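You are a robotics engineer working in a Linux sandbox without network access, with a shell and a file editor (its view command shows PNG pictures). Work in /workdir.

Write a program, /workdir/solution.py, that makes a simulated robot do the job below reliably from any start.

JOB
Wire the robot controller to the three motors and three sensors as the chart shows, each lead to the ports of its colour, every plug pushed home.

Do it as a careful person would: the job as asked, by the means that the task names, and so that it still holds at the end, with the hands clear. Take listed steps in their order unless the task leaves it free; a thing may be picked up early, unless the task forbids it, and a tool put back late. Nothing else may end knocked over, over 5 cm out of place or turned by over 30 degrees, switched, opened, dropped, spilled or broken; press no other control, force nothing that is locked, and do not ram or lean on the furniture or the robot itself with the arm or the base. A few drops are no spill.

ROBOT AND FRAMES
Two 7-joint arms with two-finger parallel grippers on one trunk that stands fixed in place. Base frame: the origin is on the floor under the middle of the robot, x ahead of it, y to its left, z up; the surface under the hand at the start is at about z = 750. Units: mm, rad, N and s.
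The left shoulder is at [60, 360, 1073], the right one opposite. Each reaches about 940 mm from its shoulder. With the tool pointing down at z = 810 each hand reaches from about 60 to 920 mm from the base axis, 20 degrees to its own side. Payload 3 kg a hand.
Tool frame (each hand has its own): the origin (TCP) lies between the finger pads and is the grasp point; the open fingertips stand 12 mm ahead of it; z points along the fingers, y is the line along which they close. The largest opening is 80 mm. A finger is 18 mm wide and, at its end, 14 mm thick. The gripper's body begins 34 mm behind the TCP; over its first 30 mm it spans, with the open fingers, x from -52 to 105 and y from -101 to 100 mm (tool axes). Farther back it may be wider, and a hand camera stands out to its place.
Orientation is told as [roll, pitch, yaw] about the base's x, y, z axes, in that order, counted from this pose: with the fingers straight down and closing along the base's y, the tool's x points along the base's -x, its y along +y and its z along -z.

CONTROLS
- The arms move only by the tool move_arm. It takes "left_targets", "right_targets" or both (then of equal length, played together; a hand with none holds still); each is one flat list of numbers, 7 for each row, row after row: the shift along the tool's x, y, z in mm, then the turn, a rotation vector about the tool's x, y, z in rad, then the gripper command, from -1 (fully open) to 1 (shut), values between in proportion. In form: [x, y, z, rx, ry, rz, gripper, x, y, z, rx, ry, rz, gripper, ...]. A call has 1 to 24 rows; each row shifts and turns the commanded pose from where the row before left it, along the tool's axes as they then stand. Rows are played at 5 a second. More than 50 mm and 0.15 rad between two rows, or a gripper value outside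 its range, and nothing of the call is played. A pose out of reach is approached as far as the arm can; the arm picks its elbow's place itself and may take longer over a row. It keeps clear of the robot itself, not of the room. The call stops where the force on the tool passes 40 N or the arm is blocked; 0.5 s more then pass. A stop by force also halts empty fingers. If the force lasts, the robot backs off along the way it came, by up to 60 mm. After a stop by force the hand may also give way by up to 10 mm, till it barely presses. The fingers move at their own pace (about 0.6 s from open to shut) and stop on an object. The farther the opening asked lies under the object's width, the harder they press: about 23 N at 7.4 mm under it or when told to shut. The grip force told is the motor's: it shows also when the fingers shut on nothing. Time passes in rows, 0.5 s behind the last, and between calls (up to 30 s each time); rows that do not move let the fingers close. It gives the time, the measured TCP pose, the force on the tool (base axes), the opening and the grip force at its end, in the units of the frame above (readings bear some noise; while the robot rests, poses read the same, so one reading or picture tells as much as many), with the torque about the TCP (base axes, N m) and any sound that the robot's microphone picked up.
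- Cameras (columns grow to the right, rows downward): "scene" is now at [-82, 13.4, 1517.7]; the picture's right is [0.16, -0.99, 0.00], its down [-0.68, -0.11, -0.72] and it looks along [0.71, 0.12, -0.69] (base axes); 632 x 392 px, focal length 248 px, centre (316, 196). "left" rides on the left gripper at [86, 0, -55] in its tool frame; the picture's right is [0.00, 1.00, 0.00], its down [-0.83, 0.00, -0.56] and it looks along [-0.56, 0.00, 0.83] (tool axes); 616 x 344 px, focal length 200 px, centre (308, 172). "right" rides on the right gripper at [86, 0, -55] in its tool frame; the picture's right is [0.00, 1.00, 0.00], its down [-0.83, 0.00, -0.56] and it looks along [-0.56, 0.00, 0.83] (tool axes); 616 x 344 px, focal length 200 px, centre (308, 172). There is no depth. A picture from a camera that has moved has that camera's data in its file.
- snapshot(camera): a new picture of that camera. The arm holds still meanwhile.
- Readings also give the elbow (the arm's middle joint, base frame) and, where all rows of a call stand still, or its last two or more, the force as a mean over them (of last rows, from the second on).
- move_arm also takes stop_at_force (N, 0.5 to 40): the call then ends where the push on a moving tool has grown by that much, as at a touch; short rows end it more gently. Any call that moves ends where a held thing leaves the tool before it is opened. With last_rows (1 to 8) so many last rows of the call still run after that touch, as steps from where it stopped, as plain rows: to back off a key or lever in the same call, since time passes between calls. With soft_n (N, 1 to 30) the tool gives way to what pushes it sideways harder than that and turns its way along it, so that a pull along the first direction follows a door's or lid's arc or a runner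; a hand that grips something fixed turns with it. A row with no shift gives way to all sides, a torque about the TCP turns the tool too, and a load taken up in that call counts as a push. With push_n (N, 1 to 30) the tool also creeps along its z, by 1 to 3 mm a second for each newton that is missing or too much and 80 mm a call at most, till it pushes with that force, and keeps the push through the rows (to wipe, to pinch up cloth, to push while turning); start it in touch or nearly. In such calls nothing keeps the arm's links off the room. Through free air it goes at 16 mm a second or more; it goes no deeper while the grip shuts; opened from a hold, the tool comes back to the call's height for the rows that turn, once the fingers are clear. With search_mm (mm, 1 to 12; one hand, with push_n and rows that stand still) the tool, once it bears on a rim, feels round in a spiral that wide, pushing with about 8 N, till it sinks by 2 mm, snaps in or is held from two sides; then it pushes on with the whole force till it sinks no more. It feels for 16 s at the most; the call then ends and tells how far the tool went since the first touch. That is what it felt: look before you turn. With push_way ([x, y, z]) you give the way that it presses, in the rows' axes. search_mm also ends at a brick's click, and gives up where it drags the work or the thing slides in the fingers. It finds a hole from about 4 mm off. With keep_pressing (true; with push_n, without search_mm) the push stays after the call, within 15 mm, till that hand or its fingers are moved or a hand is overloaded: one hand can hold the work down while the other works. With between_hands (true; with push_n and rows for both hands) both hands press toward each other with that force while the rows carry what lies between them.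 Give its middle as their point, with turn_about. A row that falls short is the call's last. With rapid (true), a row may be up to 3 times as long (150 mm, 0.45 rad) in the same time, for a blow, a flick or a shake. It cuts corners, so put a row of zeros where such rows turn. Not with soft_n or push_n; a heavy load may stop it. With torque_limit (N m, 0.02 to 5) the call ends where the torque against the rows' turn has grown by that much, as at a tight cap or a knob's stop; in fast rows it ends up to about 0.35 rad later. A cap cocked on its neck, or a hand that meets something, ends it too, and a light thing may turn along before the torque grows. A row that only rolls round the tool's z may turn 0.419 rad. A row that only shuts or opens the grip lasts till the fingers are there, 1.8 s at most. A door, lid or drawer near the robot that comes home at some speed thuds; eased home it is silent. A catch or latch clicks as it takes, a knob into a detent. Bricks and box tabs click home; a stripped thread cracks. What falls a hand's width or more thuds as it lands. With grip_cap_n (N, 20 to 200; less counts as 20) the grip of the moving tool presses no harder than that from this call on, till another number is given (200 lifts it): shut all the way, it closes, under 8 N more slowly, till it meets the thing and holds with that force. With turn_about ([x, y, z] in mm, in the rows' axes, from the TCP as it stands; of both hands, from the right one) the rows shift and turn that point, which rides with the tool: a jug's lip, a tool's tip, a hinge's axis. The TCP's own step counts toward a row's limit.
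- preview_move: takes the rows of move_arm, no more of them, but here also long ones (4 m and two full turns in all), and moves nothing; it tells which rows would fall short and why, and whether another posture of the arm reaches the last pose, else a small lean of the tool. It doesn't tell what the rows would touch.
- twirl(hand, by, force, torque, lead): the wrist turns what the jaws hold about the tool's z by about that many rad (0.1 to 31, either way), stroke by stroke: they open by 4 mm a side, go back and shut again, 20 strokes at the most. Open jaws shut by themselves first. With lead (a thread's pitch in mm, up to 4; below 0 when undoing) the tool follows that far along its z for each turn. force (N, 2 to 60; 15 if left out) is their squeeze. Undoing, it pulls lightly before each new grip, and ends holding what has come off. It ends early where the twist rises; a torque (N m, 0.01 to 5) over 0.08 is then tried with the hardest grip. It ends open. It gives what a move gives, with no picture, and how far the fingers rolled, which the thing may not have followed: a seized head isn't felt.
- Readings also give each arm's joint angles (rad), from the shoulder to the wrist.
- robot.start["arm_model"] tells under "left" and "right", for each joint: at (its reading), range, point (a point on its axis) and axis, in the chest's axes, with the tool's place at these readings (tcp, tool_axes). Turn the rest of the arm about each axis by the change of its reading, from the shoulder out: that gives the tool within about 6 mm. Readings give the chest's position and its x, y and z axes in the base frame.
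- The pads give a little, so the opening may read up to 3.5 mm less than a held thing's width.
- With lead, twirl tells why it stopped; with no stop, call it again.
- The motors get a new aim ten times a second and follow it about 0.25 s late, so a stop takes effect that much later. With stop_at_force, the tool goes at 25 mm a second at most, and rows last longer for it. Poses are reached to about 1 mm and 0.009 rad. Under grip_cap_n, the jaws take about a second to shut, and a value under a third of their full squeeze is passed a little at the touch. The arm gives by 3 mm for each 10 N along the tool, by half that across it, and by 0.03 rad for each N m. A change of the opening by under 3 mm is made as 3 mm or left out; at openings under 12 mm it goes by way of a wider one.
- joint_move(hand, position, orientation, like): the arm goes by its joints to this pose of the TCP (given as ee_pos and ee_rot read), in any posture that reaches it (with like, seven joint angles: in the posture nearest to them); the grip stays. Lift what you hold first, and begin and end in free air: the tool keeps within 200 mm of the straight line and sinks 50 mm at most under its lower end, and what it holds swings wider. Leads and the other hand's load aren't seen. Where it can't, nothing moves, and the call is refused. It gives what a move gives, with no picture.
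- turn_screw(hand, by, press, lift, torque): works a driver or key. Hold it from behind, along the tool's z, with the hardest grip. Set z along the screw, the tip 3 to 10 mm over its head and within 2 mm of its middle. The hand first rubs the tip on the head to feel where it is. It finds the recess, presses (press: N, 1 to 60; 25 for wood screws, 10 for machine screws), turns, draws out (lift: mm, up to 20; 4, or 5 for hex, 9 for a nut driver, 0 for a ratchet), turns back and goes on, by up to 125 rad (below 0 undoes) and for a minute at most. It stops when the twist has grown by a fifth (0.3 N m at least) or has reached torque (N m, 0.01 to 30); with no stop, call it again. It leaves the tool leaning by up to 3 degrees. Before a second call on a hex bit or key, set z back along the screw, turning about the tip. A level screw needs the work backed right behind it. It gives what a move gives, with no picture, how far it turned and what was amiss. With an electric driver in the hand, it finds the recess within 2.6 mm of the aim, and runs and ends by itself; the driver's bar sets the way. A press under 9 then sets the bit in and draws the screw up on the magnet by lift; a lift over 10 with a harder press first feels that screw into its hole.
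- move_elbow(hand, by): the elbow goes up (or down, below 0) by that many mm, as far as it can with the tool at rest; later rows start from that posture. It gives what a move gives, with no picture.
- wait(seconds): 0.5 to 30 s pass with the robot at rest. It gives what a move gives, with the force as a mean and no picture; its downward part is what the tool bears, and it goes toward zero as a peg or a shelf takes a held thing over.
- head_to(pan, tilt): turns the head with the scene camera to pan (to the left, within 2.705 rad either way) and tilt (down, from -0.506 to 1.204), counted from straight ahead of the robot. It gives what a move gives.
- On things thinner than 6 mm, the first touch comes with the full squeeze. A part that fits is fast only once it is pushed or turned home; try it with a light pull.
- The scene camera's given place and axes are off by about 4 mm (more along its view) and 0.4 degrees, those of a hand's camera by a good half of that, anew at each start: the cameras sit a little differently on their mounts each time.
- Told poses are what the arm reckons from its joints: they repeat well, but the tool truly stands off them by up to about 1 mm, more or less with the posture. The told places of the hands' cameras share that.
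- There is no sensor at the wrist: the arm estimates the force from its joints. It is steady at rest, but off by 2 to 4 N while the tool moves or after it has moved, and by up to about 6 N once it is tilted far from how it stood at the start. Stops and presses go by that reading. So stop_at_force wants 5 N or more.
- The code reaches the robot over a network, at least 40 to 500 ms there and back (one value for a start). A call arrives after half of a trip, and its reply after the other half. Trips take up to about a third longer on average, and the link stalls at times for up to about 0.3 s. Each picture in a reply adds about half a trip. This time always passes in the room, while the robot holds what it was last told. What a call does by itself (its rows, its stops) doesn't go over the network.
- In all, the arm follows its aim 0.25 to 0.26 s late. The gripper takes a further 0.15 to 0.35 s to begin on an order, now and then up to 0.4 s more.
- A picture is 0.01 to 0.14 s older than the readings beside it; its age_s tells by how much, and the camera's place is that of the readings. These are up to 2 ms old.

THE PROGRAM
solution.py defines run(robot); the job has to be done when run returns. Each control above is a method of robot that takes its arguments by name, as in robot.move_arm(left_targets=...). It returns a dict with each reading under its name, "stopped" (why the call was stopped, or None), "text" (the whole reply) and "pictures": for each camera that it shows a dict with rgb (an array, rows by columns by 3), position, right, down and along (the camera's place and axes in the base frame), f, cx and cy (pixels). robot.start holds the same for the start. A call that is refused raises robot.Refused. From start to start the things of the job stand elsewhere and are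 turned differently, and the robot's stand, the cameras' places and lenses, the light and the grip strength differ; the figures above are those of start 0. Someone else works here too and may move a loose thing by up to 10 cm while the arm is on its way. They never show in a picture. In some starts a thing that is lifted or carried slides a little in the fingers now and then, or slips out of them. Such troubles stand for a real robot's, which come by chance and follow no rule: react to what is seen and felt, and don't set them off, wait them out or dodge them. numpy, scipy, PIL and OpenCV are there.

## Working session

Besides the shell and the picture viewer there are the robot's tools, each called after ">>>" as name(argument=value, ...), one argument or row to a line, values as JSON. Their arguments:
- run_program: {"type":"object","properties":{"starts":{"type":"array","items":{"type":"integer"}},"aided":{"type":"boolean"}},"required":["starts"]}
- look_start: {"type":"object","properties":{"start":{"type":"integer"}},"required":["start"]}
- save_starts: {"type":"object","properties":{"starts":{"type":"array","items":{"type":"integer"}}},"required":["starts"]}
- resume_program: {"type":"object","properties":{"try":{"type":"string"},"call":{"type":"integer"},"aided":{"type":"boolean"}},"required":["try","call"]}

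Start 0 reads:
time: 0.0
left_ee_pos: [475.0, 249.1, 1114.2]
left_ee_rot: [0.0, 0.002, 0.001]
left_contact_force: [0.0, 0.0, 0.0]
left_ft_torque: [0.0, 0.0, 0.0]
left_width: 80.0
left_finger_force: 0.0
left_joint angles: [0.105, -0.393, 0.141, 2.365, 0.058, 1.169, 0.213]
left_elbow: [14.1, 353.0, 1396.0]
right_ee_pos: [678.4, -163.4, 1061.9]
right_ee_rot: [0.0, 0.0, -0.002]
right_contact_force: [0.0, 0.0, 0.0]
right_ft_torque: [0.0, 0.0, 0.0]
right_width: 80.0
right_finger_force: 0.1
right_joint angles: [0.229, 0.316, 0.091, 1.672, -0.03, 1.155, 0.328]
right_elbow: [230.0, -312.8, 1348.0]
chest position: [0.3, -0.0, 1073.0]
chest axes: [[1.0, -0.0004, 0.0], [0.0004, 1.0, 0.0], [0.0, 0.0, 1.0]]
head pan, tilt: [0.161, 0.766]
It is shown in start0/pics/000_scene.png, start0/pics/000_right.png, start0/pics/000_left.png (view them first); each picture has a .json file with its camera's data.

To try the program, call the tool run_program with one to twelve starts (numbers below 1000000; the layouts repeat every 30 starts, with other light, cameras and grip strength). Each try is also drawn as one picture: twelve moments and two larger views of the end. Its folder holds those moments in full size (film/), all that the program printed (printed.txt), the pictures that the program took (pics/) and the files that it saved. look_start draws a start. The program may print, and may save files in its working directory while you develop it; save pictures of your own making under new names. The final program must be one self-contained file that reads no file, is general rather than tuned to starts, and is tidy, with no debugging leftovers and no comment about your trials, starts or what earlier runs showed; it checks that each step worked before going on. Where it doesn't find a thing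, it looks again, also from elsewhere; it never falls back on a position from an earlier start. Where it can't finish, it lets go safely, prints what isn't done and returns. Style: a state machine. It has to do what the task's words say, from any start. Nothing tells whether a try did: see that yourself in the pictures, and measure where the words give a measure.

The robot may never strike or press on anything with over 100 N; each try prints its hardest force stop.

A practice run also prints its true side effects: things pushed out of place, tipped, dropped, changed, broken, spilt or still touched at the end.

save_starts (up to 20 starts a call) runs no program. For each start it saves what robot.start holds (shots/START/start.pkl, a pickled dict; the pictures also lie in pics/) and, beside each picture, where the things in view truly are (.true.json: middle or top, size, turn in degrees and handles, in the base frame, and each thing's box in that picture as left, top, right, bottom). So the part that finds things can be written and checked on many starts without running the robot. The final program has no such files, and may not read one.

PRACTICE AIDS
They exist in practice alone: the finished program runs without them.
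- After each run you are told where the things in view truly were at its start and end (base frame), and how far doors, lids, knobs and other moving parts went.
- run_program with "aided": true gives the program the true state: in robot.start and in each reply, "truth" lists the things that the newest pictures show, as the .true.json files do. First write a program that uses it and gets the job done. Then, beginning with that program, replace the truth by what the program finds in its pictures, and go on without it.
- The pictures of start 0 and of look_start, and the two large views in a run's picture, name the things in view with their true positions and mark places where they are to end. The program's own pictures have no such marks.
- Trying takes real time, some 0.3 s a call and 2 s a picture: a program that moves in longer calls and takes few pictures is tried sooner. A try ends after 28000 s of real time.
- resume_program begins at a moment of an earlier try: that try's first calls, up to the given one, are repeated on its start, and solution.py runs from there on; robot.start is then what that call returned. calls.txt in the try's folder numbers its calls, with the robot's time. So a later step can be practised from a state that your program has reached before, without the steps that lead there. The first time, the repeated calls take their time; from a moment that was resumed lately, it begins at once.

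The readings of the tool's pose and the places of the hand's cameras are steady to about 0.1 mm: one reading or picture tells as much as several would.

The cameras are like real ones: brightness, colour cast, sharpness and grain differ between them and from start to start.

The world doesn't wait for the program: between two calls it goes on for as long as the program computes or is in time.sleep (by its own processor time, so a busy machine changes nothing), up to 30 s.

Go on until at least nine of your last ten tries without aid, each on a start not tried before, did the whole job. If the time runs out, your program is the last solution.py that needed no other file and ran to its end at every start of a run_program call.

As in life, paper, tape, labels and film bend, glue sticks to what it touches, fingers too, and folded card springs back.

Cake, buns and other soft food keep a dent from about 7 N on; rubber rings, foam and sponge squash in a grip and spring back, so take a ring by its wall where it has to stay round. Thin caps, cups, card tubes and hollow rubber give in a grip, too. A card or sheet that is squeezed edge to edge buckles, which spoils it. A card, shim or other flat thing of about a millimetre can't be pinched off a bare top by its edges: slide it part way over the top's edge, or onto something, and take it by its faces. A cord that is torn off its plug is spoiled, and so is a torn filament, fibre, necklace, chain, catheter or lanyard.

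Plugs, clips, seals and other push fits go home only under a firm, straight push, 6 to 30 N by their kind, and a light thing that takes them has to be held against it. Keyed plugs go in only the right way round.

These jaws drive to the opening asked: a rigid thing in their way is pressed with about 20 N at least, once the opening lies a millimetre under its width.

```bash
cd /workdir; ls -laR . | head -50; nproc; free -g; python3 -c "import cv2, numpy, scipy; print(cv2.__version__, numpy.__version__, scipy.__version__)"; cat start0/pics/*.json
```

```text
.:
total 16
drwxr-xr-x  4 agent agent 4096 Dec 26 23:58 .
drwxr-xr-x 22 root  root  4096 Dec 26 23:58 ..
drwxr-xr-x  2 agent agent 4096 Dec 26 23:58 pics
drwxr-xr-x  3 agent agent 4096 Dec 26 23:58 start0

./pics:
total 8
drwxr-xr-x 2 agent agent 4096 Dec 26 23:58 .
drwxr-xr-x 4 agent agent 4096 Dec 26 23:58 ..

./start0:
total 12
drwxr-xr-x 3 agent agent 4096 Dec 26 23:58 .
drwxr-xr-x 4 agent agent 4096 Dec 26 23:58 ..
drwxr-xr-x 2 agent agent 4096 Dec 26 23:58 pics

./start0/pics:
total 992
drwxr-xr-x 2 agent agent   4096 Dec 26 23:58 .
drwxr-xr-x 3 agent agent   4096 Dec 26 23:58 ..
-rw-r--r-- 1 agent agent    193 Jan  1  1970 000_left.json
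-rw-r--r-- 1 agent agent 285074 Jan  1  1970 000_left.png
-rw-r--r-- 1 agent agent    195 Jan  1  1970 000_right.json
-rw-r--r-- 1 agent agent 315606 Jan  1  1970 000_right.png
-rw-r--r-- 1 agent agent    193 Jan  1  1970 000_scene.json
-rw-r--r-- 1 agent agent 386604 Jan  1  1970 000_scene.png
2
               total        used        free      shared  buff/cache   available
Mem:               3           0           3           0           0           3
Swap:              0           0           0
4.12.0 2.3.5 1.16.1
{"position": [390.0, 248.8, 1169.0], "right": [-0.0007, 1.0, 0.0001], "down": [0.8279, 0.0004, 0.5608], "along": [0.5608, 0.0005, -0.8279], "f": 200.3, "cx": 308.0, "cy": 172.0, "age_s": 0.022}{"position": [593.0, -163.6, 1116.7], "right": [0.0014, 1.0, -0.0001], "down": [0.8265, -0.001, 0.5631], "along": [0.5631, -0.0008, -0.8265], "f": 200.3, "cx": 308.0, "cy": 172.0, "age_s": 0.024}{"position": [-82.0, 13.4, 1517.7], "right": [0.1601, -0.9871, 0.0], "down": [-0.6844, -0.111, -0.7206], "along": [0.7113, 0.1154, -0.6934], "f": 247.7, "cx": 316.0, "cy": 196.0, "age_s": 0.04}
```

View /workdir/start0/pics/000_scene.png

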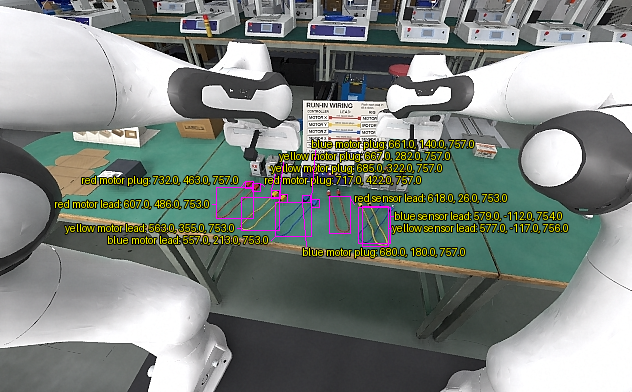

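View /workdir/start0/pics/000_right.png

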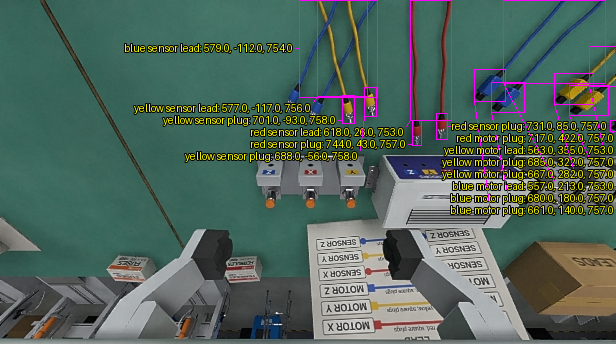

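View /workdir/start0/pics/000_left.png

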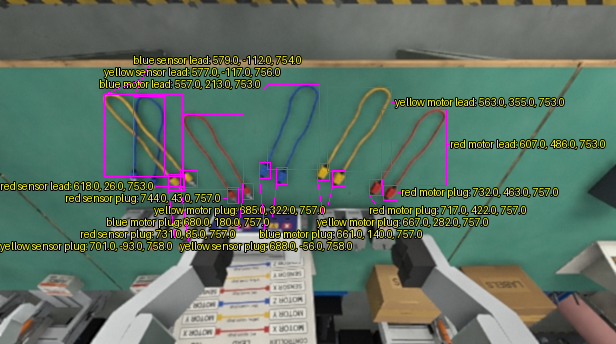

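>>> save_starts(
  starts=[0,1,2,3,4,5,6,7,8,9,10,11,12,13,14],
)

```text
shots/0: start.pkl, pics/000_scene.true.json, pics/000_right.true.json, pics/000_left.true.json
shots/1: start.pkl, pics/000_scene.true.json, pics/000_right.true.json, pics/000_left.true.json
shots/2: start.pkl, pics/000_scene.true.json, pics/000_right.true.json, pics/000_left.true.json
shots/3: start.pkl, pics/000_scene.true.json, pics/000_right.true.json, pics/000_left.true.json
shots/4: start.pkl, pics/000_scene.true.json, pics/000_right.true.json, pics/000_left.true.json
shots/5: start.pkl, pics/000_scene.true.json, pics/000_right.true.json, pics/000_left.true.json
shots/6: start.pkl, pics/000_scene.true.json, pics/000_right.true.json, pics/000_left.true.json
shots/7: start.pkl, pics/000_scene.true.json, pics/000_right.true.json, pics/000_left.true.json
shots/8: start.pkl, pics/000_scene.true.json, pics/000_right.true.json, pics/000_left.true.json
shots/9: start.pkl, pics/000_scene.true.json, pics/000_right.true.json, pics/000_left.true.json
shots/10: start.pkl, pics/000_scene.true.json, pics/000_right.true.json, pics/000_left.true.json
shots/11: start.pkl, pics/000_scene.true.json, pics/000_right.true.json, pics/000_left.true.json
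shots/12: start.pkl, pics/000_scene.true.json, pics/000_right.true.json, pics/000_left.true.json
shots/13: start.pkl, pics/000_scene.true.json, pics/000_right.true.json, pics/000_left.true.json
shots/14: start.pkl, pics/000_scene.true.json, pics/000_right.true.json, pics/000_left.true.json
```

```bash
cd /workdir; ls -R shots/0; cat shots/0/pics/000_scene.true.json; echo; cat shots/0/pics/000_right.true.json; echo; python3 -c "
import pickle
d=pickle.load(open('shots/0/start.pkl','rb'))
for k,v in d.items():
    if k=='pictures':
        for c,p in v.items(): print(c,{a:(b if a!='rgb' else b.shape) for a,b in p.items()})
    else: print(k,':',v)
"
```

```text
shots/0:
pics
start.pkl

shots/0/pics:
000_left.json
000_left.png
000_left.true.json
000_right.json
000_right.png
000_right.true.json
000_scene.json
000_scene.png
000_scene.true.json
{"time_s": 0.0, "things": [{"name": "red motor lead", "centre": [607.0, 486.0, 753.0], "corners": [[694.0, 430.0, 757.0], [710.0, 471.0, 757.0], [529.0, 530.0, 752.0], [521.0, 499.0, 752.0]], "top_z": 757.0, "box": [216, 187, 253, 218]}, {"name": "red motor plug", "centre": [732.0, 463.0, 757.0], "size": [18.0, 15.0, 50.0], "yaw": -111.0, "tilt": 90, "foot_top_z": [750.0, 765.0], "box": [245, 181, 253, 188]}, {"name": "red motor plug", "centre": [717.0, 422.0, 757.0], "size": [18.0, 15.0, 50.0], "yaw": -111.0, "tilt": 90, "foot_top_z": [750.0, 765.0], "box": [252, 183, 260, 191]}, {"name": "yellow motor lead", "centre": [563.0, 355.0, 753.0], "corners": [[645.0, 293.0, 757.0], [664.0, 332.0, 757.0], [488.0, 406.0, 752.0], [478.0, 375.0, 752.0]], "top_z": 757.0, "box": [241, 197, 279, 230]}, {"name": "yellow motor plug", "centre": [685.0, 322.0, 757.0], "size": [18.0, 15.0, 50.0], "yaw": -115.0, "tilt": 90, "foot_top_z": [750.0, 765.0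], "box": [271, 190, 280, 198]}, {"name": "yellow motor plug", "centre": [667.0, 282.0, 757.0], "size": [18.0, 15.0, 50.0], "yaw": -115.0, "tilt": 90, "foot_top_z": [750.0, 765.0], "box": [279, 194, 287, 202]}, {"name": "blue motor lead", "centre": [557.0, 213.0, 753.0], "corners": [[639.0, 150.0, 757.0], [658.0, 190.0, 757.0], [483.0, 263.0, 752.0], [473.0, 233.0, 752.0]], "top_z": 757.0, "box": [275, 202, 311, 236]}, {"name": "blue motor plug", "centre": [680.0, 180.0, 757.0], "size": [18.0, 15.0, 50.0], "yaw": -115.0, "tilt": 90, "foot_top_z": [750.0, 765.0], "box": [302, 195, 310, 202]}, {"name": "blue motor plug", "centre": [661.0, 140.0, 757.0], "size": [18.0, 15.0, 50.0], "yaw": -115.0, "tilt": 90, "foot_top_z": [750.0, 765.0], "box": [311, 199, 319, 207]}, {"name": "red sensor lead", "centre": [618.0, 26.0, 753.0], "corners": [[536.0, -15.0, 752.0], [721.0, 35.0, 757.0], [708.0, 77.0, 757.0], [531.0, 18.0, 752.0]], "top_z": 757.0, "box": [329, 196, 350, 233]}, {"name": "red sensor plug", "centre": [731.0, 85.0, 757.0], "size": [15.0, 15.0, 51.0], "yaw": -73.0, "tilt": 90, "foot_top_z": [750.0, 765.0]}, {"name": "red sensor plug", "centre": [744.0, 43.0, 757.0], "size": [15.0, 15.0, 51.0], "yaw": -73.0, "tilt": 90, "foot_top_z": [750.0, 765.0]}, {"name": "yellow sensor lead", "centre": [577.0, -117.0, 756.0], "corners": [[495.0, -160.0, 753.0], [678.0, -101.0, 760.0], [666.0, -66.0, 757.0], [490.0, -127.0, 756.0]], "top_z": 760.0, "box": [362, 206, 388, 246]}, {"name": "yellow sensor plug", "centre": [688.0, -56.0, 758.0], "size": [15.0, 15.0, 51.0], "yaw": -66.0, "tilt": 90, "foot_top_z": [750.0, 765.0]}, {"name": "yellow sensor plug", "centre": [701.0, -93.0, 758.0], "size": [15.0, 15.0, 51.0], "yaw": -70.0, "tilt": 87, "foot_top_z": [749.0, 767.0]}, {"name": "blue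 sensor lead", "centre": [579.0, -112.0, 754.0], "corners": [[659.0, -178.0, 758.0], [679.0, -138.0, 757.0], [511.0, -58.0, 752.0], [491.0, -85.0, 752.0]], "top_z": 758.0, "box": [358, 207, 390, 243]}]}
{"time_s": 0.0, "things": [{"name": "red motor lead", "centre": [607.0, 486.0, 753.0], "corners": [[694.0, 430.0, 757.0], [710.0, 471.0, 757.0], [529.0, 530.0, 752.0], [521.0, 499.0, 752.0]], "top_z": 757.0}, {"name": "red motor plug", "centre": [732.0, 463.0, 757.0], "size": [18.0, 15.0, 50.0], "yaw": -111.0, "tilt": 90, "foot_top_z": [750.0, 765.0]}, {"name": "red motor plug", "centre": [717.0, 422.0, 757.0], "size": [18.0, 15.0, 50.0], "yaw": -111.0, "tilt": 90, "foot_top_z": [750.0, 765.0], "box": [610, 120, 616, 131]}, {"name": "yellow motor lead", "centre": [563.0, 355.0, 753.0], "corners": [[645.0, 293.0, 757.0], [664.0, 332.0, 757.0], [488.0, 406.0, 752.0], [478.0, 375.0, 752.0]], "top_z": 757.0, "box": [589, 46, 616, 86]}, {"name": "yellow motor plug", "centre": [685.0, 322.0, 757.0], "size": [18.0, 15.0, 50.0], "yaw": -115.0, "tilt": 90, "foot_top_z": [750.0, 765.0], "box": [569, 85, 608, 115]}, {"name": "yellow motor plug", "centre": [667.0, 282.0, 757.0], "size": [18.0, 15.0, 50.0], "yaw": -115.0, "tilt": 90, "foot_top_z": [750.0, 765.0], "box": [554, 73, 593, 104]}, {"name": "blue motor lead", "centre": [557.0, 213.0, 753.0], "corners": [[639.0, 150.0, 757.0], [658.0, 190.0, 757.0], [483.0, 263.0, 752.0], [473.0, 233.0, 752.0]], "top_z": 757.0, "box": [503, 0, 605, 83]}, {"name": "blue motor plug", "centre": [680.0, 180.0, 757.0], "size": [18.0, 15.0, 50.0], "yaw": -115.0, "tilt": 90, "foot_top_z": [750.0, 765.0], "box": [491, 82, 524, 112]}, {"name": "blue motor plug", "centre": [661.0, 140.0, 757.0], "size": [18.0, 15.0, 50.0], "yaw": -115.0, "tilt": 90, "foot_top_z":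 [750.0, 765.0], "box": [474, 69, 505, 101]}, {"name": "red sensor lead", "centre": [618.0, 26.0, 753.0], "corners": [[536.0, -15.0, 752.0], [721.0, 35.0, 757.0], [708.0, 77.0, 757.0], [531.0, 18.0, 752.0]], "top_z": 757.0, "box": [410, 0, 451, 120]}, {"name": "red sensor plug", "centre": [731.0, 85.0, 757.0], "size": [15.0, 15.0, 51.0], "yaw": -73.0, "tilt": 90, "foot_top_z": [750.0, 765.0], "box": [436, 113, 447, 139]}, {"name": "red sensor plug", "centre": [744.0, 43.0, 757.0], "size": [15.0, 15.0, 51.0], "yaw": -73.0, "tilt": 90, "foot_top_z": [750.0, 765.0], "box": [412, 120, 421, 145]}, {"name": "yellow sensor lead", "centre": [577.0, -117.0, 756.0], "corners": [[495.0, -160.0, 753.0], [678.0, -101.0, 760.0], [666.0, -66.0, 757.0], [490.0, -127.0, 756.0]], "top_z": 760.0, "box": [317, 0, 367, 96]}, {"name": "yellow sensor plug", "centre": [688.0, -56.0, 758.0], "size": [15.0, 15.0, 51.0], "yaw": -66.0, "tilt": 90, "foot_top_z": [750.0, 765.0], "box": [364, 87, 376, 116]}, {"name": "yellow sensor plug", "centre": [701.0, -93.0, 758.0], "size": [15.0, 15.0, 51.0], "yaw": -70.0, "tilt": 87, "foot_top_z": [749.0, 767.0], "box": [342, 95, 354, 123]}, {"name": "blue sensor lead", "centre": [579.0, -112.0, 754.0], "corners": [[659.0, -178.0, 758.0], [679.0, -138.0, 757.0], [511.0, -58.0, 752.0], [491.0, -85.0, 752.0]], "top_z": 758.0, "box": [299, 0, 377, 97]}]}
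stopped : None
text : time: 0.0
left_ee_pos: [475.0, 249.1, 1114.2]
left_ee_rot: [0.0, 0.002, 0.001]
left_contact_force: [0.0, 0.0, 0.0]
left_ft_torque: [0.0, 0.0, 0.0]
left_width: 80.0
left_finger_force: 0.0
left_joint angles: [0.105, -0.393, 0.141, 2.365, 0.058, 1.169, 0.213]
left_elbow: [14.1, 353.0, 1396.0]
right_ee_pos: [678.4, -163.4, 1061.9]
right_ee_rot: [0.0, 0.0, -0.002]
right_contact_force: [0.0, 0.0, 0.0]
right_ft_torque: [0.0, 0.0, 0.0]
right_width: 80.0
right_finger_force: 0.1
right_joint angles: [0.229, 0.316, 0.091, 1.672, -0.03, 1.155, 0.328]
right_elbow: [230.0, -312.8, 1348.0]
chest position: [0.3, -0.0, 1073.0]
chest axes: [[1.0, -0.0004, 0.0], [0.0004, 1.0, 0.0], [0.0, 0.0, 1.0]]
head pan, tilt: [0.161, 0.766]
time : 0.0
left_ee_pos : [475.0, 249.1, 1114.2]
left_ee_rot : [0.0, 0.002, 0.001]
left_contact_force : [0.0, 0.0, 0.0]
left_ft_torque : [0.0, 0.0, 0.0]
left_width : 80.0
left_finger_force : 0.0
left_joint angles : [0.105, -0.393, 0.141, 2.365, 0.058, 1.169, 0.213]
left_elbow : [14.1, 353.0, 1396.0]
right_ee_pos : [678.4, -163.4, 1061.9]
right_ee_rot : [0.0, 0.0, -0.002]
right_contact_force : [0.0, 0.0, 0.0]
right_ft_torque : [0.0, 0.0, 0.0]
right_width : 80.0
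right_finger_force : 0.1
right_joint angles : [0.229, 0.316, 0.091, 1.672, -0.03, 1.155, 0.328]
right_elbow : [230.0, -312.8, 1348.0]
chest position : [0.3, -0.0, 1073.0]
chest axes : [[1.0, -0.0004, 0.0], [0.0004, 1.0, 0.0], [0.0, 0.0, 1.0]]
head pan, tilt : [0.161, 0.766]
scene {'position': array([ -82. ,   13.4, 1517.7]), 'right': array([ 0.1601, -0.9871,  0.    ]), 'down': array([-0.6844, -0.111 , -0.7206]), 'along': array([ 0.7113,  0.1154, -0.6934]), 'f': 247.7, 'cx': 316.0, 'cy': 196.0, 'age_s': 0.04, 'rgb': (392, 632, 3)}
right {'position': array([ 593. , -163.6, 1116.7]), 'right': array([ 1.4e-03,  1.0e+00, -1.0e-04]), 'down': array([ 0.8265, -0.001 ,  0.5631]), 'along': array([ 5.631e-01, -8.000e-04, -8.265e-01]), 'f': 200.3, 'cx': 308.0, 'cy': 172.0, 'age_s': 0.024, 'rgb': (344, 616, 3)}
left {'position': array([ 390. ,  248.8, 1169. ]), 'right': array([-7.e-04,  1.e+00,  1.e-04]), 'down': array([8.279e-01, 4.000e-04, 5.608e-01]), 'along': array([ 5.608e-01,  5.000e-04, -8.279e-01]), 'f': 200.3, 'cx': 308.0, 'cy': 172.0, 'age_s': 0.022, 'rgb': (344, 616, 3)}
arm_model : {'left': {'at': [0.10472, -0.3934, 0.14067, 2.36422, 0.05829, 1.16972, 0.21328], 'range': [[-2.86234, 2.86234], [-1.72788, 1.72788], [-2.86234, 2.86234], [0.10472, 3.03687], [-2.86234, 2.86234], [-0.57596, 3.12414], [-3.64774, 2.07694]], 'point': [[60.0, 360.0, 0.0], [60.0, 360.0, 0.0], [-60.5, 372.7, 291.9], [13.4, 353.3, 323.2], [389.3, 267.5, 248.3], [389.3, 267.5, 248.3], [475.1, 249.0, 141.1]], 'axis': [[0.0, 0.0, -1.0], [0.1045, 0.9945, 0.0], [0.3812, -0.04, -0.9236], [0.2323, 0.9712, 0.0538], [-0.8993, 0.1934, 0.3922], [0.2103, 0.9776, 0.0002], [0.0019, -0.0006, 1.0]], 'slides': [False, False, False, False, False, False, False], 'tcp': [474.9, 249.1, 41.1], 'tool_axes': [[-1.0, -0.0014,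 0.0019], [-0.0014, 1.0, 0.0006], [-0.0019, 0.0006, -1.0]]}, 'right': {'at': [0.22934, 0.31538, 0.09006, 1.67115, -0.03037, 1.15558, 0.3283], 'range': [[-2.86234, 2.86234], [-1.72788, 1.72788], [-2.86234, 2.86234], [0.10472, 3.03687], [-2.86234, 2.86234], [-0.57596, 3.12414], [-3.64774, 2.07694]], 'point': [[60.0, -360.0, 0.0], [60.0, -360.0, 0.0], [155.4, -337.7, 300.4], [229.8, -312.7, 274.9], [594.9, -191.4, 195.8], [594.9, -191.4, 195.8], [678.3, -163.1, 88.8]], 'axis': [[0.0, 0.0, 1.0], [-0.2274, 0.9738, 0.0], [0.3021, 0.0705, 0.9507], [-0.3098, 0.9504, 0.0279], [0.8667, 0.2944, -0.4027], [-0.3216, 0.9469, 0.0001], [0.0006, 0.0003, -1.0]], 'slides': [False, False, False, False, False, False, False], 'tcp': [678.4, -163.0, -11.2], 'tool_axes': [[-1.0, 0.001, -0.0006], [0.001, 1.0, 0.0003], [0.0006, 0.0003, -1.0]]}}
```

>>> save_starts(
  starts=[15,16,17,18,19,20,21,22,23,24,25,26,27,28,29],
)

```text
shots/15: start.pkl, pics/000_scene.true.json, pics/000_right.true.json, pics/000_left.true.json
shots/16: start.pkl, pics/000_scene.true.json, pics/000_right.true.json, pics/000_left.true.json
shots/17: start.pkl, pics/000_scene.true.json, pics/000_right.true.json, pics/000_left.true.json
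shots/18: start.pkl, pics/000_scene.true.json, pics/000_right.true.json, pics/000_left.true.json
shots/19: start.pkl, pics/000_scene.true.json, pics/000_right.true.json, pics/000_left.true.json
shots/20: start.pkl, pics/000_scene.true.json, pics/000_right.true.json, pics/000_left.true.json
shots/21: start.pkl, pics/000_scene.true.json, pics/000_right.true.json, pics/000_left.true.json
shots/22: start.pkl, pics/000_scene.true.json, pics/000_right.true.json, pics/000_left.true.json
shots/23: start.pkl, pics/000_scene.true.json, pics/000_right.true.json, pics/000_left.true.json
shots/24: start.pkl, pics/000_scene.true.json, pics/000_right.true.json, pics/000_left.true.json
shots/25: start.pkl, pics/000_scene.true.json, pics/000_right.true.json, pics/000_left.true.json
shots/26: start.pkl, pics/000_scene.true.json, pics/000_right.true.json, pics/000_left.true.json
shots/27: start.pkl, pics/000_scene.true.json, pics/000_right.true.json, pics/000_left.true.json
shots/28: start.pkl, pics/000_scene.true.json, pics/000_right.true.json, pics/000_left.true.json
shots/29: start.pkl, pics/000_scene.true.json, pics/000_right.true.json, pics/000_left.true.json
```

```bash
cd /workdir; mkdir -p v; cat > /tmp/m.py <<'E'
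import pickle, cv2, numpy as np
for g in range(3):
    ims=[]
    for s in range(g*10,g*10+10):
        d=pickle.load(open(f'shots/{s}/start.pkl','rb'))
        im=d['pictures']['scene']['rgb'][70:290,140:500]
        im=cv2.resize(im,None,fx=1.5,fy=1.5,interpolation=cv2.INTER_CUBIC)
        cv2.putText(im,str(s),(5,25),0,0.9,(255,0,0),2)
        ims.append(im)
    ims+= [np.zeros_like(ims[0])]*2
    M=np.vstack([np.hstack(ims[i*3:i*3+3]) for i in range(4)])
    cv2.imwrite(f'v/sc{g}.png',M[:,:,::-1])
d=pickle.load(open(f'shots/0/start.pkl','rb'))
cv2.imwrite('v/r0.png',cv2.resize(d['pictures']['right']['rgb'][::-1,::-1,::-1],None,fx=2.5,fy=2.5,interpolation=cv2.INTER_CUBIC))
for s in range(30):
    d=pickle.load(open(f'shots/{s}/start.pkl','rb'))
    print(s,d['left_ee_pos'],d['left_ee_rot'],d['right_ee_pos'],d['right_ee_rot'],d['head pan, tilt'],d['chest position'],[ (p['f'],p['rgb'].shape[:2]) for p in d['pictures'].values()])
E
python3 /tmp/m.py
```

```text
0 [475.0, 249.1, 1114.2] [0.0, 0.002, 0.001] [678.4, -163.4, 1061.9] [0.0, 0.0, -0.002] [0.161, 0.766] [0.3, -0.0, 1073.0] [(247.7, (392, 632)), (200.3, (344, 616)), (200.3, (344, 616))]
1 [601.9, 289.6, 1046.0] [0.0, 0.0, 0.0] [615.3, -209.0, 1111.9] [0.0, 0.0, 0.0] [0.056, 0.759] [-0.1, 0.0, 1072.9] [(244.0, (392, 632)), (200.3, (344, 616)), (200.3, (344, 616))]
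2 [583.8, 358.9, 1044.2] [0.0, 0.0, -0.002] [551.8, -181.8, 1131.7] [0.0, 0.0, 0.0] [0.023, 0.785] [-0.2, 0.1, 1073.0] [(262.3, (392, 632)), (200.3, (344, 616)), (200.3, (344, 616))]
3 [618.3, 165.5, 1127.4] [0.0, 0.0, -0.002] [455.0, -244.6, 1062.9] [0.0, 0.0, -0.003] [-0.187, 0.846] [0.1, 0.1, 1072.8] [(306.5, (392, 632)), (200.3, (344, 616)), (200.3, (344, 616))]
4 [547.1, 304.3, 1124.6] [0.004, 0.002, -0.003] [562.9, -250.9, 1051.5] [-0.002, 0.0, 0.0] [-0.101, 0.805] [-0.0, 0.0, 1073.1] [(280.0, (392, 632)), (200.3, (344, 616)), (200.3, (344, 616))]
5 [442.9, 333.0, 1071.7] [0.0, 0.0, 0.0] [585.6, -110.5, 1052.8] [0.0, 0.0, 0.0] [0.15, 0.798] [0.1, 0.0, 1072.8] [(248.8, (392, 632)), (200.3, (344, 616)), (200.3, (344, 616))]
6 [522.7, 186.9, 1080.0] [0.0, 0.0, 0.0] [536.5, -353.4, 1033.8] [0.0, 0.0, -0.002] [-0.026, 0.845] [0.1, -0.1, 1073.0] [(246.3, (392, 632)), (200.3, (344, 616)), (200.3, (344, 616))]
7 [592.2, 245.6, 1087.4] [0.0, 0.0, -0.002] [534.4, -235.2, 1118.1] [0.0, 0.0, 0.0] [0.003, 0.801] [-0.0, -0.0, 1072.8] [(239.3, (392, 632)), (200.3, (344, 616)), (200.3, (344, 616))]
8 [549.8, 294.7, 1056.1] [0.0, 0.0, 0.0] [524.6, -168.3, 1122.8] [0.002, 0.0, -0.001] [-0.063, 0.826] [0.0, 0.0, 1072.9] [(277.7, (392, 632)), (200.3, (344, 616)), (200.3, (344, 616))]
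9 [610.5, 131.5, 1109.6] [0.0, 0.0, 0.0] [537.2, -323.9, 1127.2] [0.0, 0.0, 0.0] [-0.117, 0.826] [0.1, -0.1, 1073.0] [(246.6, (392, 632)), (200.3, (344, 616)), (200.3, (344, 616))]
10 [512.0, 323.3, 1076.2] [0.0, 0.0, 0.0] [553.3, -146.9, 1112.9] [0.0, -0.002, 0.0] [-0.01, 0.834] [-0.1, 0.1, 1073.0] [(242.9, (392, 632)), (200.3, (344, 616)), (200.3, (344, 616))]
11 [548.1, 311.5, 1122.0] [0.0, 0.0, 0.0] [549.0, -210.2, 1069.0] [0.0, 0.0, 0.002] [-0.012, 0.806] [0.0, -0.1, 1072.9] [(261.5, (392, 632)), (200.3, (344, 616)), (200.3, (344, 616))]
12 [514.1, 142.8, 1056.2] [0.0, 0.0, -0.001] [520.5, -221.4, 1096.8] [0.001, 0.0, 0.0] [0.086, 0.829] [0.1, -0.0, 1072.8] [(271.1, (392, 632)), (200.3, (344, 616)), (200.3, (344, 616))]
13 [452.8, 272.7, 1086.2] [-0.002, 0.0, 0.004] [480.2, -70.0, 1038.9] [-0.002, 0.002, -0.002] [0.037, 0.853] [-0.1, -0.1, 1072.9] [(321.5, (392, 632)), (200.3, (344, 616)), (200.3, (344, 616))]
14 [538.6, 336.1, 1135.9] [0.0, 0.0, 0.0] [620.1, -156.1, 1046.4] [0.0, 0.0, 0.0] [0.021, 0.764] [-0.0, 0.1, 1073.0] [(323.5, (392, 632)), (200.3, (344, 616)), (200.3, (344, 616))]
15 [469.1, 222.7, 1050.2] [0.0, 0.0, -0.002] [503.7, -110.1, 1086.9] [0.0, 0.0, -0.002] [-0.042, 0.829] [0.0, -0.0, 1072.9] [(304.6, (392, 632)), (200.3, (344, 616)), (200.3, (344, 616))]
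16 [510.3, 267.8, 1082.7] [0.0, 0.0, 0.0] [628.8, -188.2, 1087.3] [0.0, 0.0, 0.0] [-0.147, 0.852] [0.1, -0.1, 1073.1] [(285.3, (392, 632)), (200.3, (344, 616)), (200.3, (344, 616))]
17 [604.0, 344.1, 1098.8] [0.002, 0.0, -0.005] [588.5, -212.4, 1044.6] [-0.002, 0.0, 0.0] [-0.014, 0.822] [0.1, -0.1, 1073.0] [(290.4, (392, 632)), (200.3, (344, 616)), (200.3, (344, 616))]
18 [467.3, 292.8, 1123.1] [0.0, 0.0, -0.002] [508.4, -114.9, 1081.7] [0.0, 0.0, 0.0] [0.204, 0.833] [0.1, -0.0, 1073.0] [(316.7, (392, 632)), (200.3, (344, 616)), (200.3, (344, 616))]
19 [568.9, 112.9, 1048.7] [0.0, -0.002, 0.002] [422.7, -301.9, 1096.4] [0.0, 0.0, 0.0] [-0.101, 0.796] [0.2, -0.1, 1073.0] [(278.6, (392, 632)), (200.3, (344, 616)), (200.3, (344, 616))]
20 [572.0, 295.0, 1040.8] [0.0, 0.0, -0.001] [516.2, -164.4, 1127.2] [0.0, 0.0, 0.0] [0.152, 0.822] [0.0, 0.2, 1073.0] [(318.8, (392, 632)), (200.3, (344, 616)), (200.3, (344, 616))]
21 [539.5, 197.8, 1130.9] [-0.002, 0.002, 0.002] [471.3, -213.3, 1118.7] [0.0, 0.0, 0.0] [-0.131, 0.752] [0.2, 0.2, 1073.0] [(272.3, (392, 632)), (200.3, (344, 616)), (200.3, (344, 616))]
22 [561.5, 287.4, 1137.0] [0.0, 0.0, 0.0] [609.5, -191.3, 1093.4] [0.0, 0.0, 0.0] [-0.12, 0.846] [0.0, 0.1, 1072.9] [(242.0, (392, 632)), (200.3, (344, 616)), (200.3, (344, 616))]
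23 [578.8, 176.0, 1100.2] [0.0, 0.0, 0.0] [521.4, -231.7, 1041.1] [0.0, 0.002, 0.0] [-0.12, 0.806] [0.1, -0.2, 1073.1] [(302.4, (392, 632)), (200.3, (344, 616)), (200.3, (344, 616))]
24 [485.5, 193.8, 1097.3] [0.0, 0.0, 0.0] [645.4, -244.4, 1092.9] [0.0, 0.0, 0.0] [0.031, 0.846] [0.1, 0.2, 1073.0] [(275.6, (392, 632)), (200.3, (344, 616)), (200.3, (344, 616))]
25 [538.9, 138.5, 1123.4] [0.0, 0.0, -0.002] [593.6, -338.5, 1063.1] [0.0, 0.0, 0.0] [-0.215, 0.895] [-0.1, -0.1, 1073.1] [(289.5, (392, 632)), (200.3, (344, 616)), (200.3, (344, 616))]
26 [595.1, 169.3, 1075.1] [0.0, 0.0, 0.002] [469.7, -321.0, 1103.9] [0.0, 0.0, 0.0] [-0.148, 0.852] [0.0, -0.1, 1072.8] [(284.2, (392, 632)), (200.3, (344, 616)), (200.3, (344, 616))]
27 [512.9, 349.0, 1127.0] [0.0, 0.0, -0.002] [526.4, -150.6, 1048.7] [0.0, 0.0, -0.002] [0.077, 0.84] [-0.0, 0.2, 1072.9] [(285.1, (392, 632)), (200.3, (344, 616)), (200.3, (344, 616))]
28 [503.4, 164.7, 1029.9] [0.0, 0.002, 0.0] [543.3, -292.7, 1095.8] [0.0, 0.0, 0.0] [-0.108, 0.803] [-0.0, -0.0, 1073.1] [(266.6, (392, 632)), (200.3, (344, 616)), (200.3, (344, 616))]
29 [600.4, 325.7, 1051.5] [0.0, 0.0, 0.0] [498.2, -144.2, 1137.9] [0.0, 0.0, 0.002] [0.044, 0.784] [0.1, 0.0, 1073.1] [(295.4, (392, 632)), (200.3, (344, 616)), (200.3, (344, 616))]
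```

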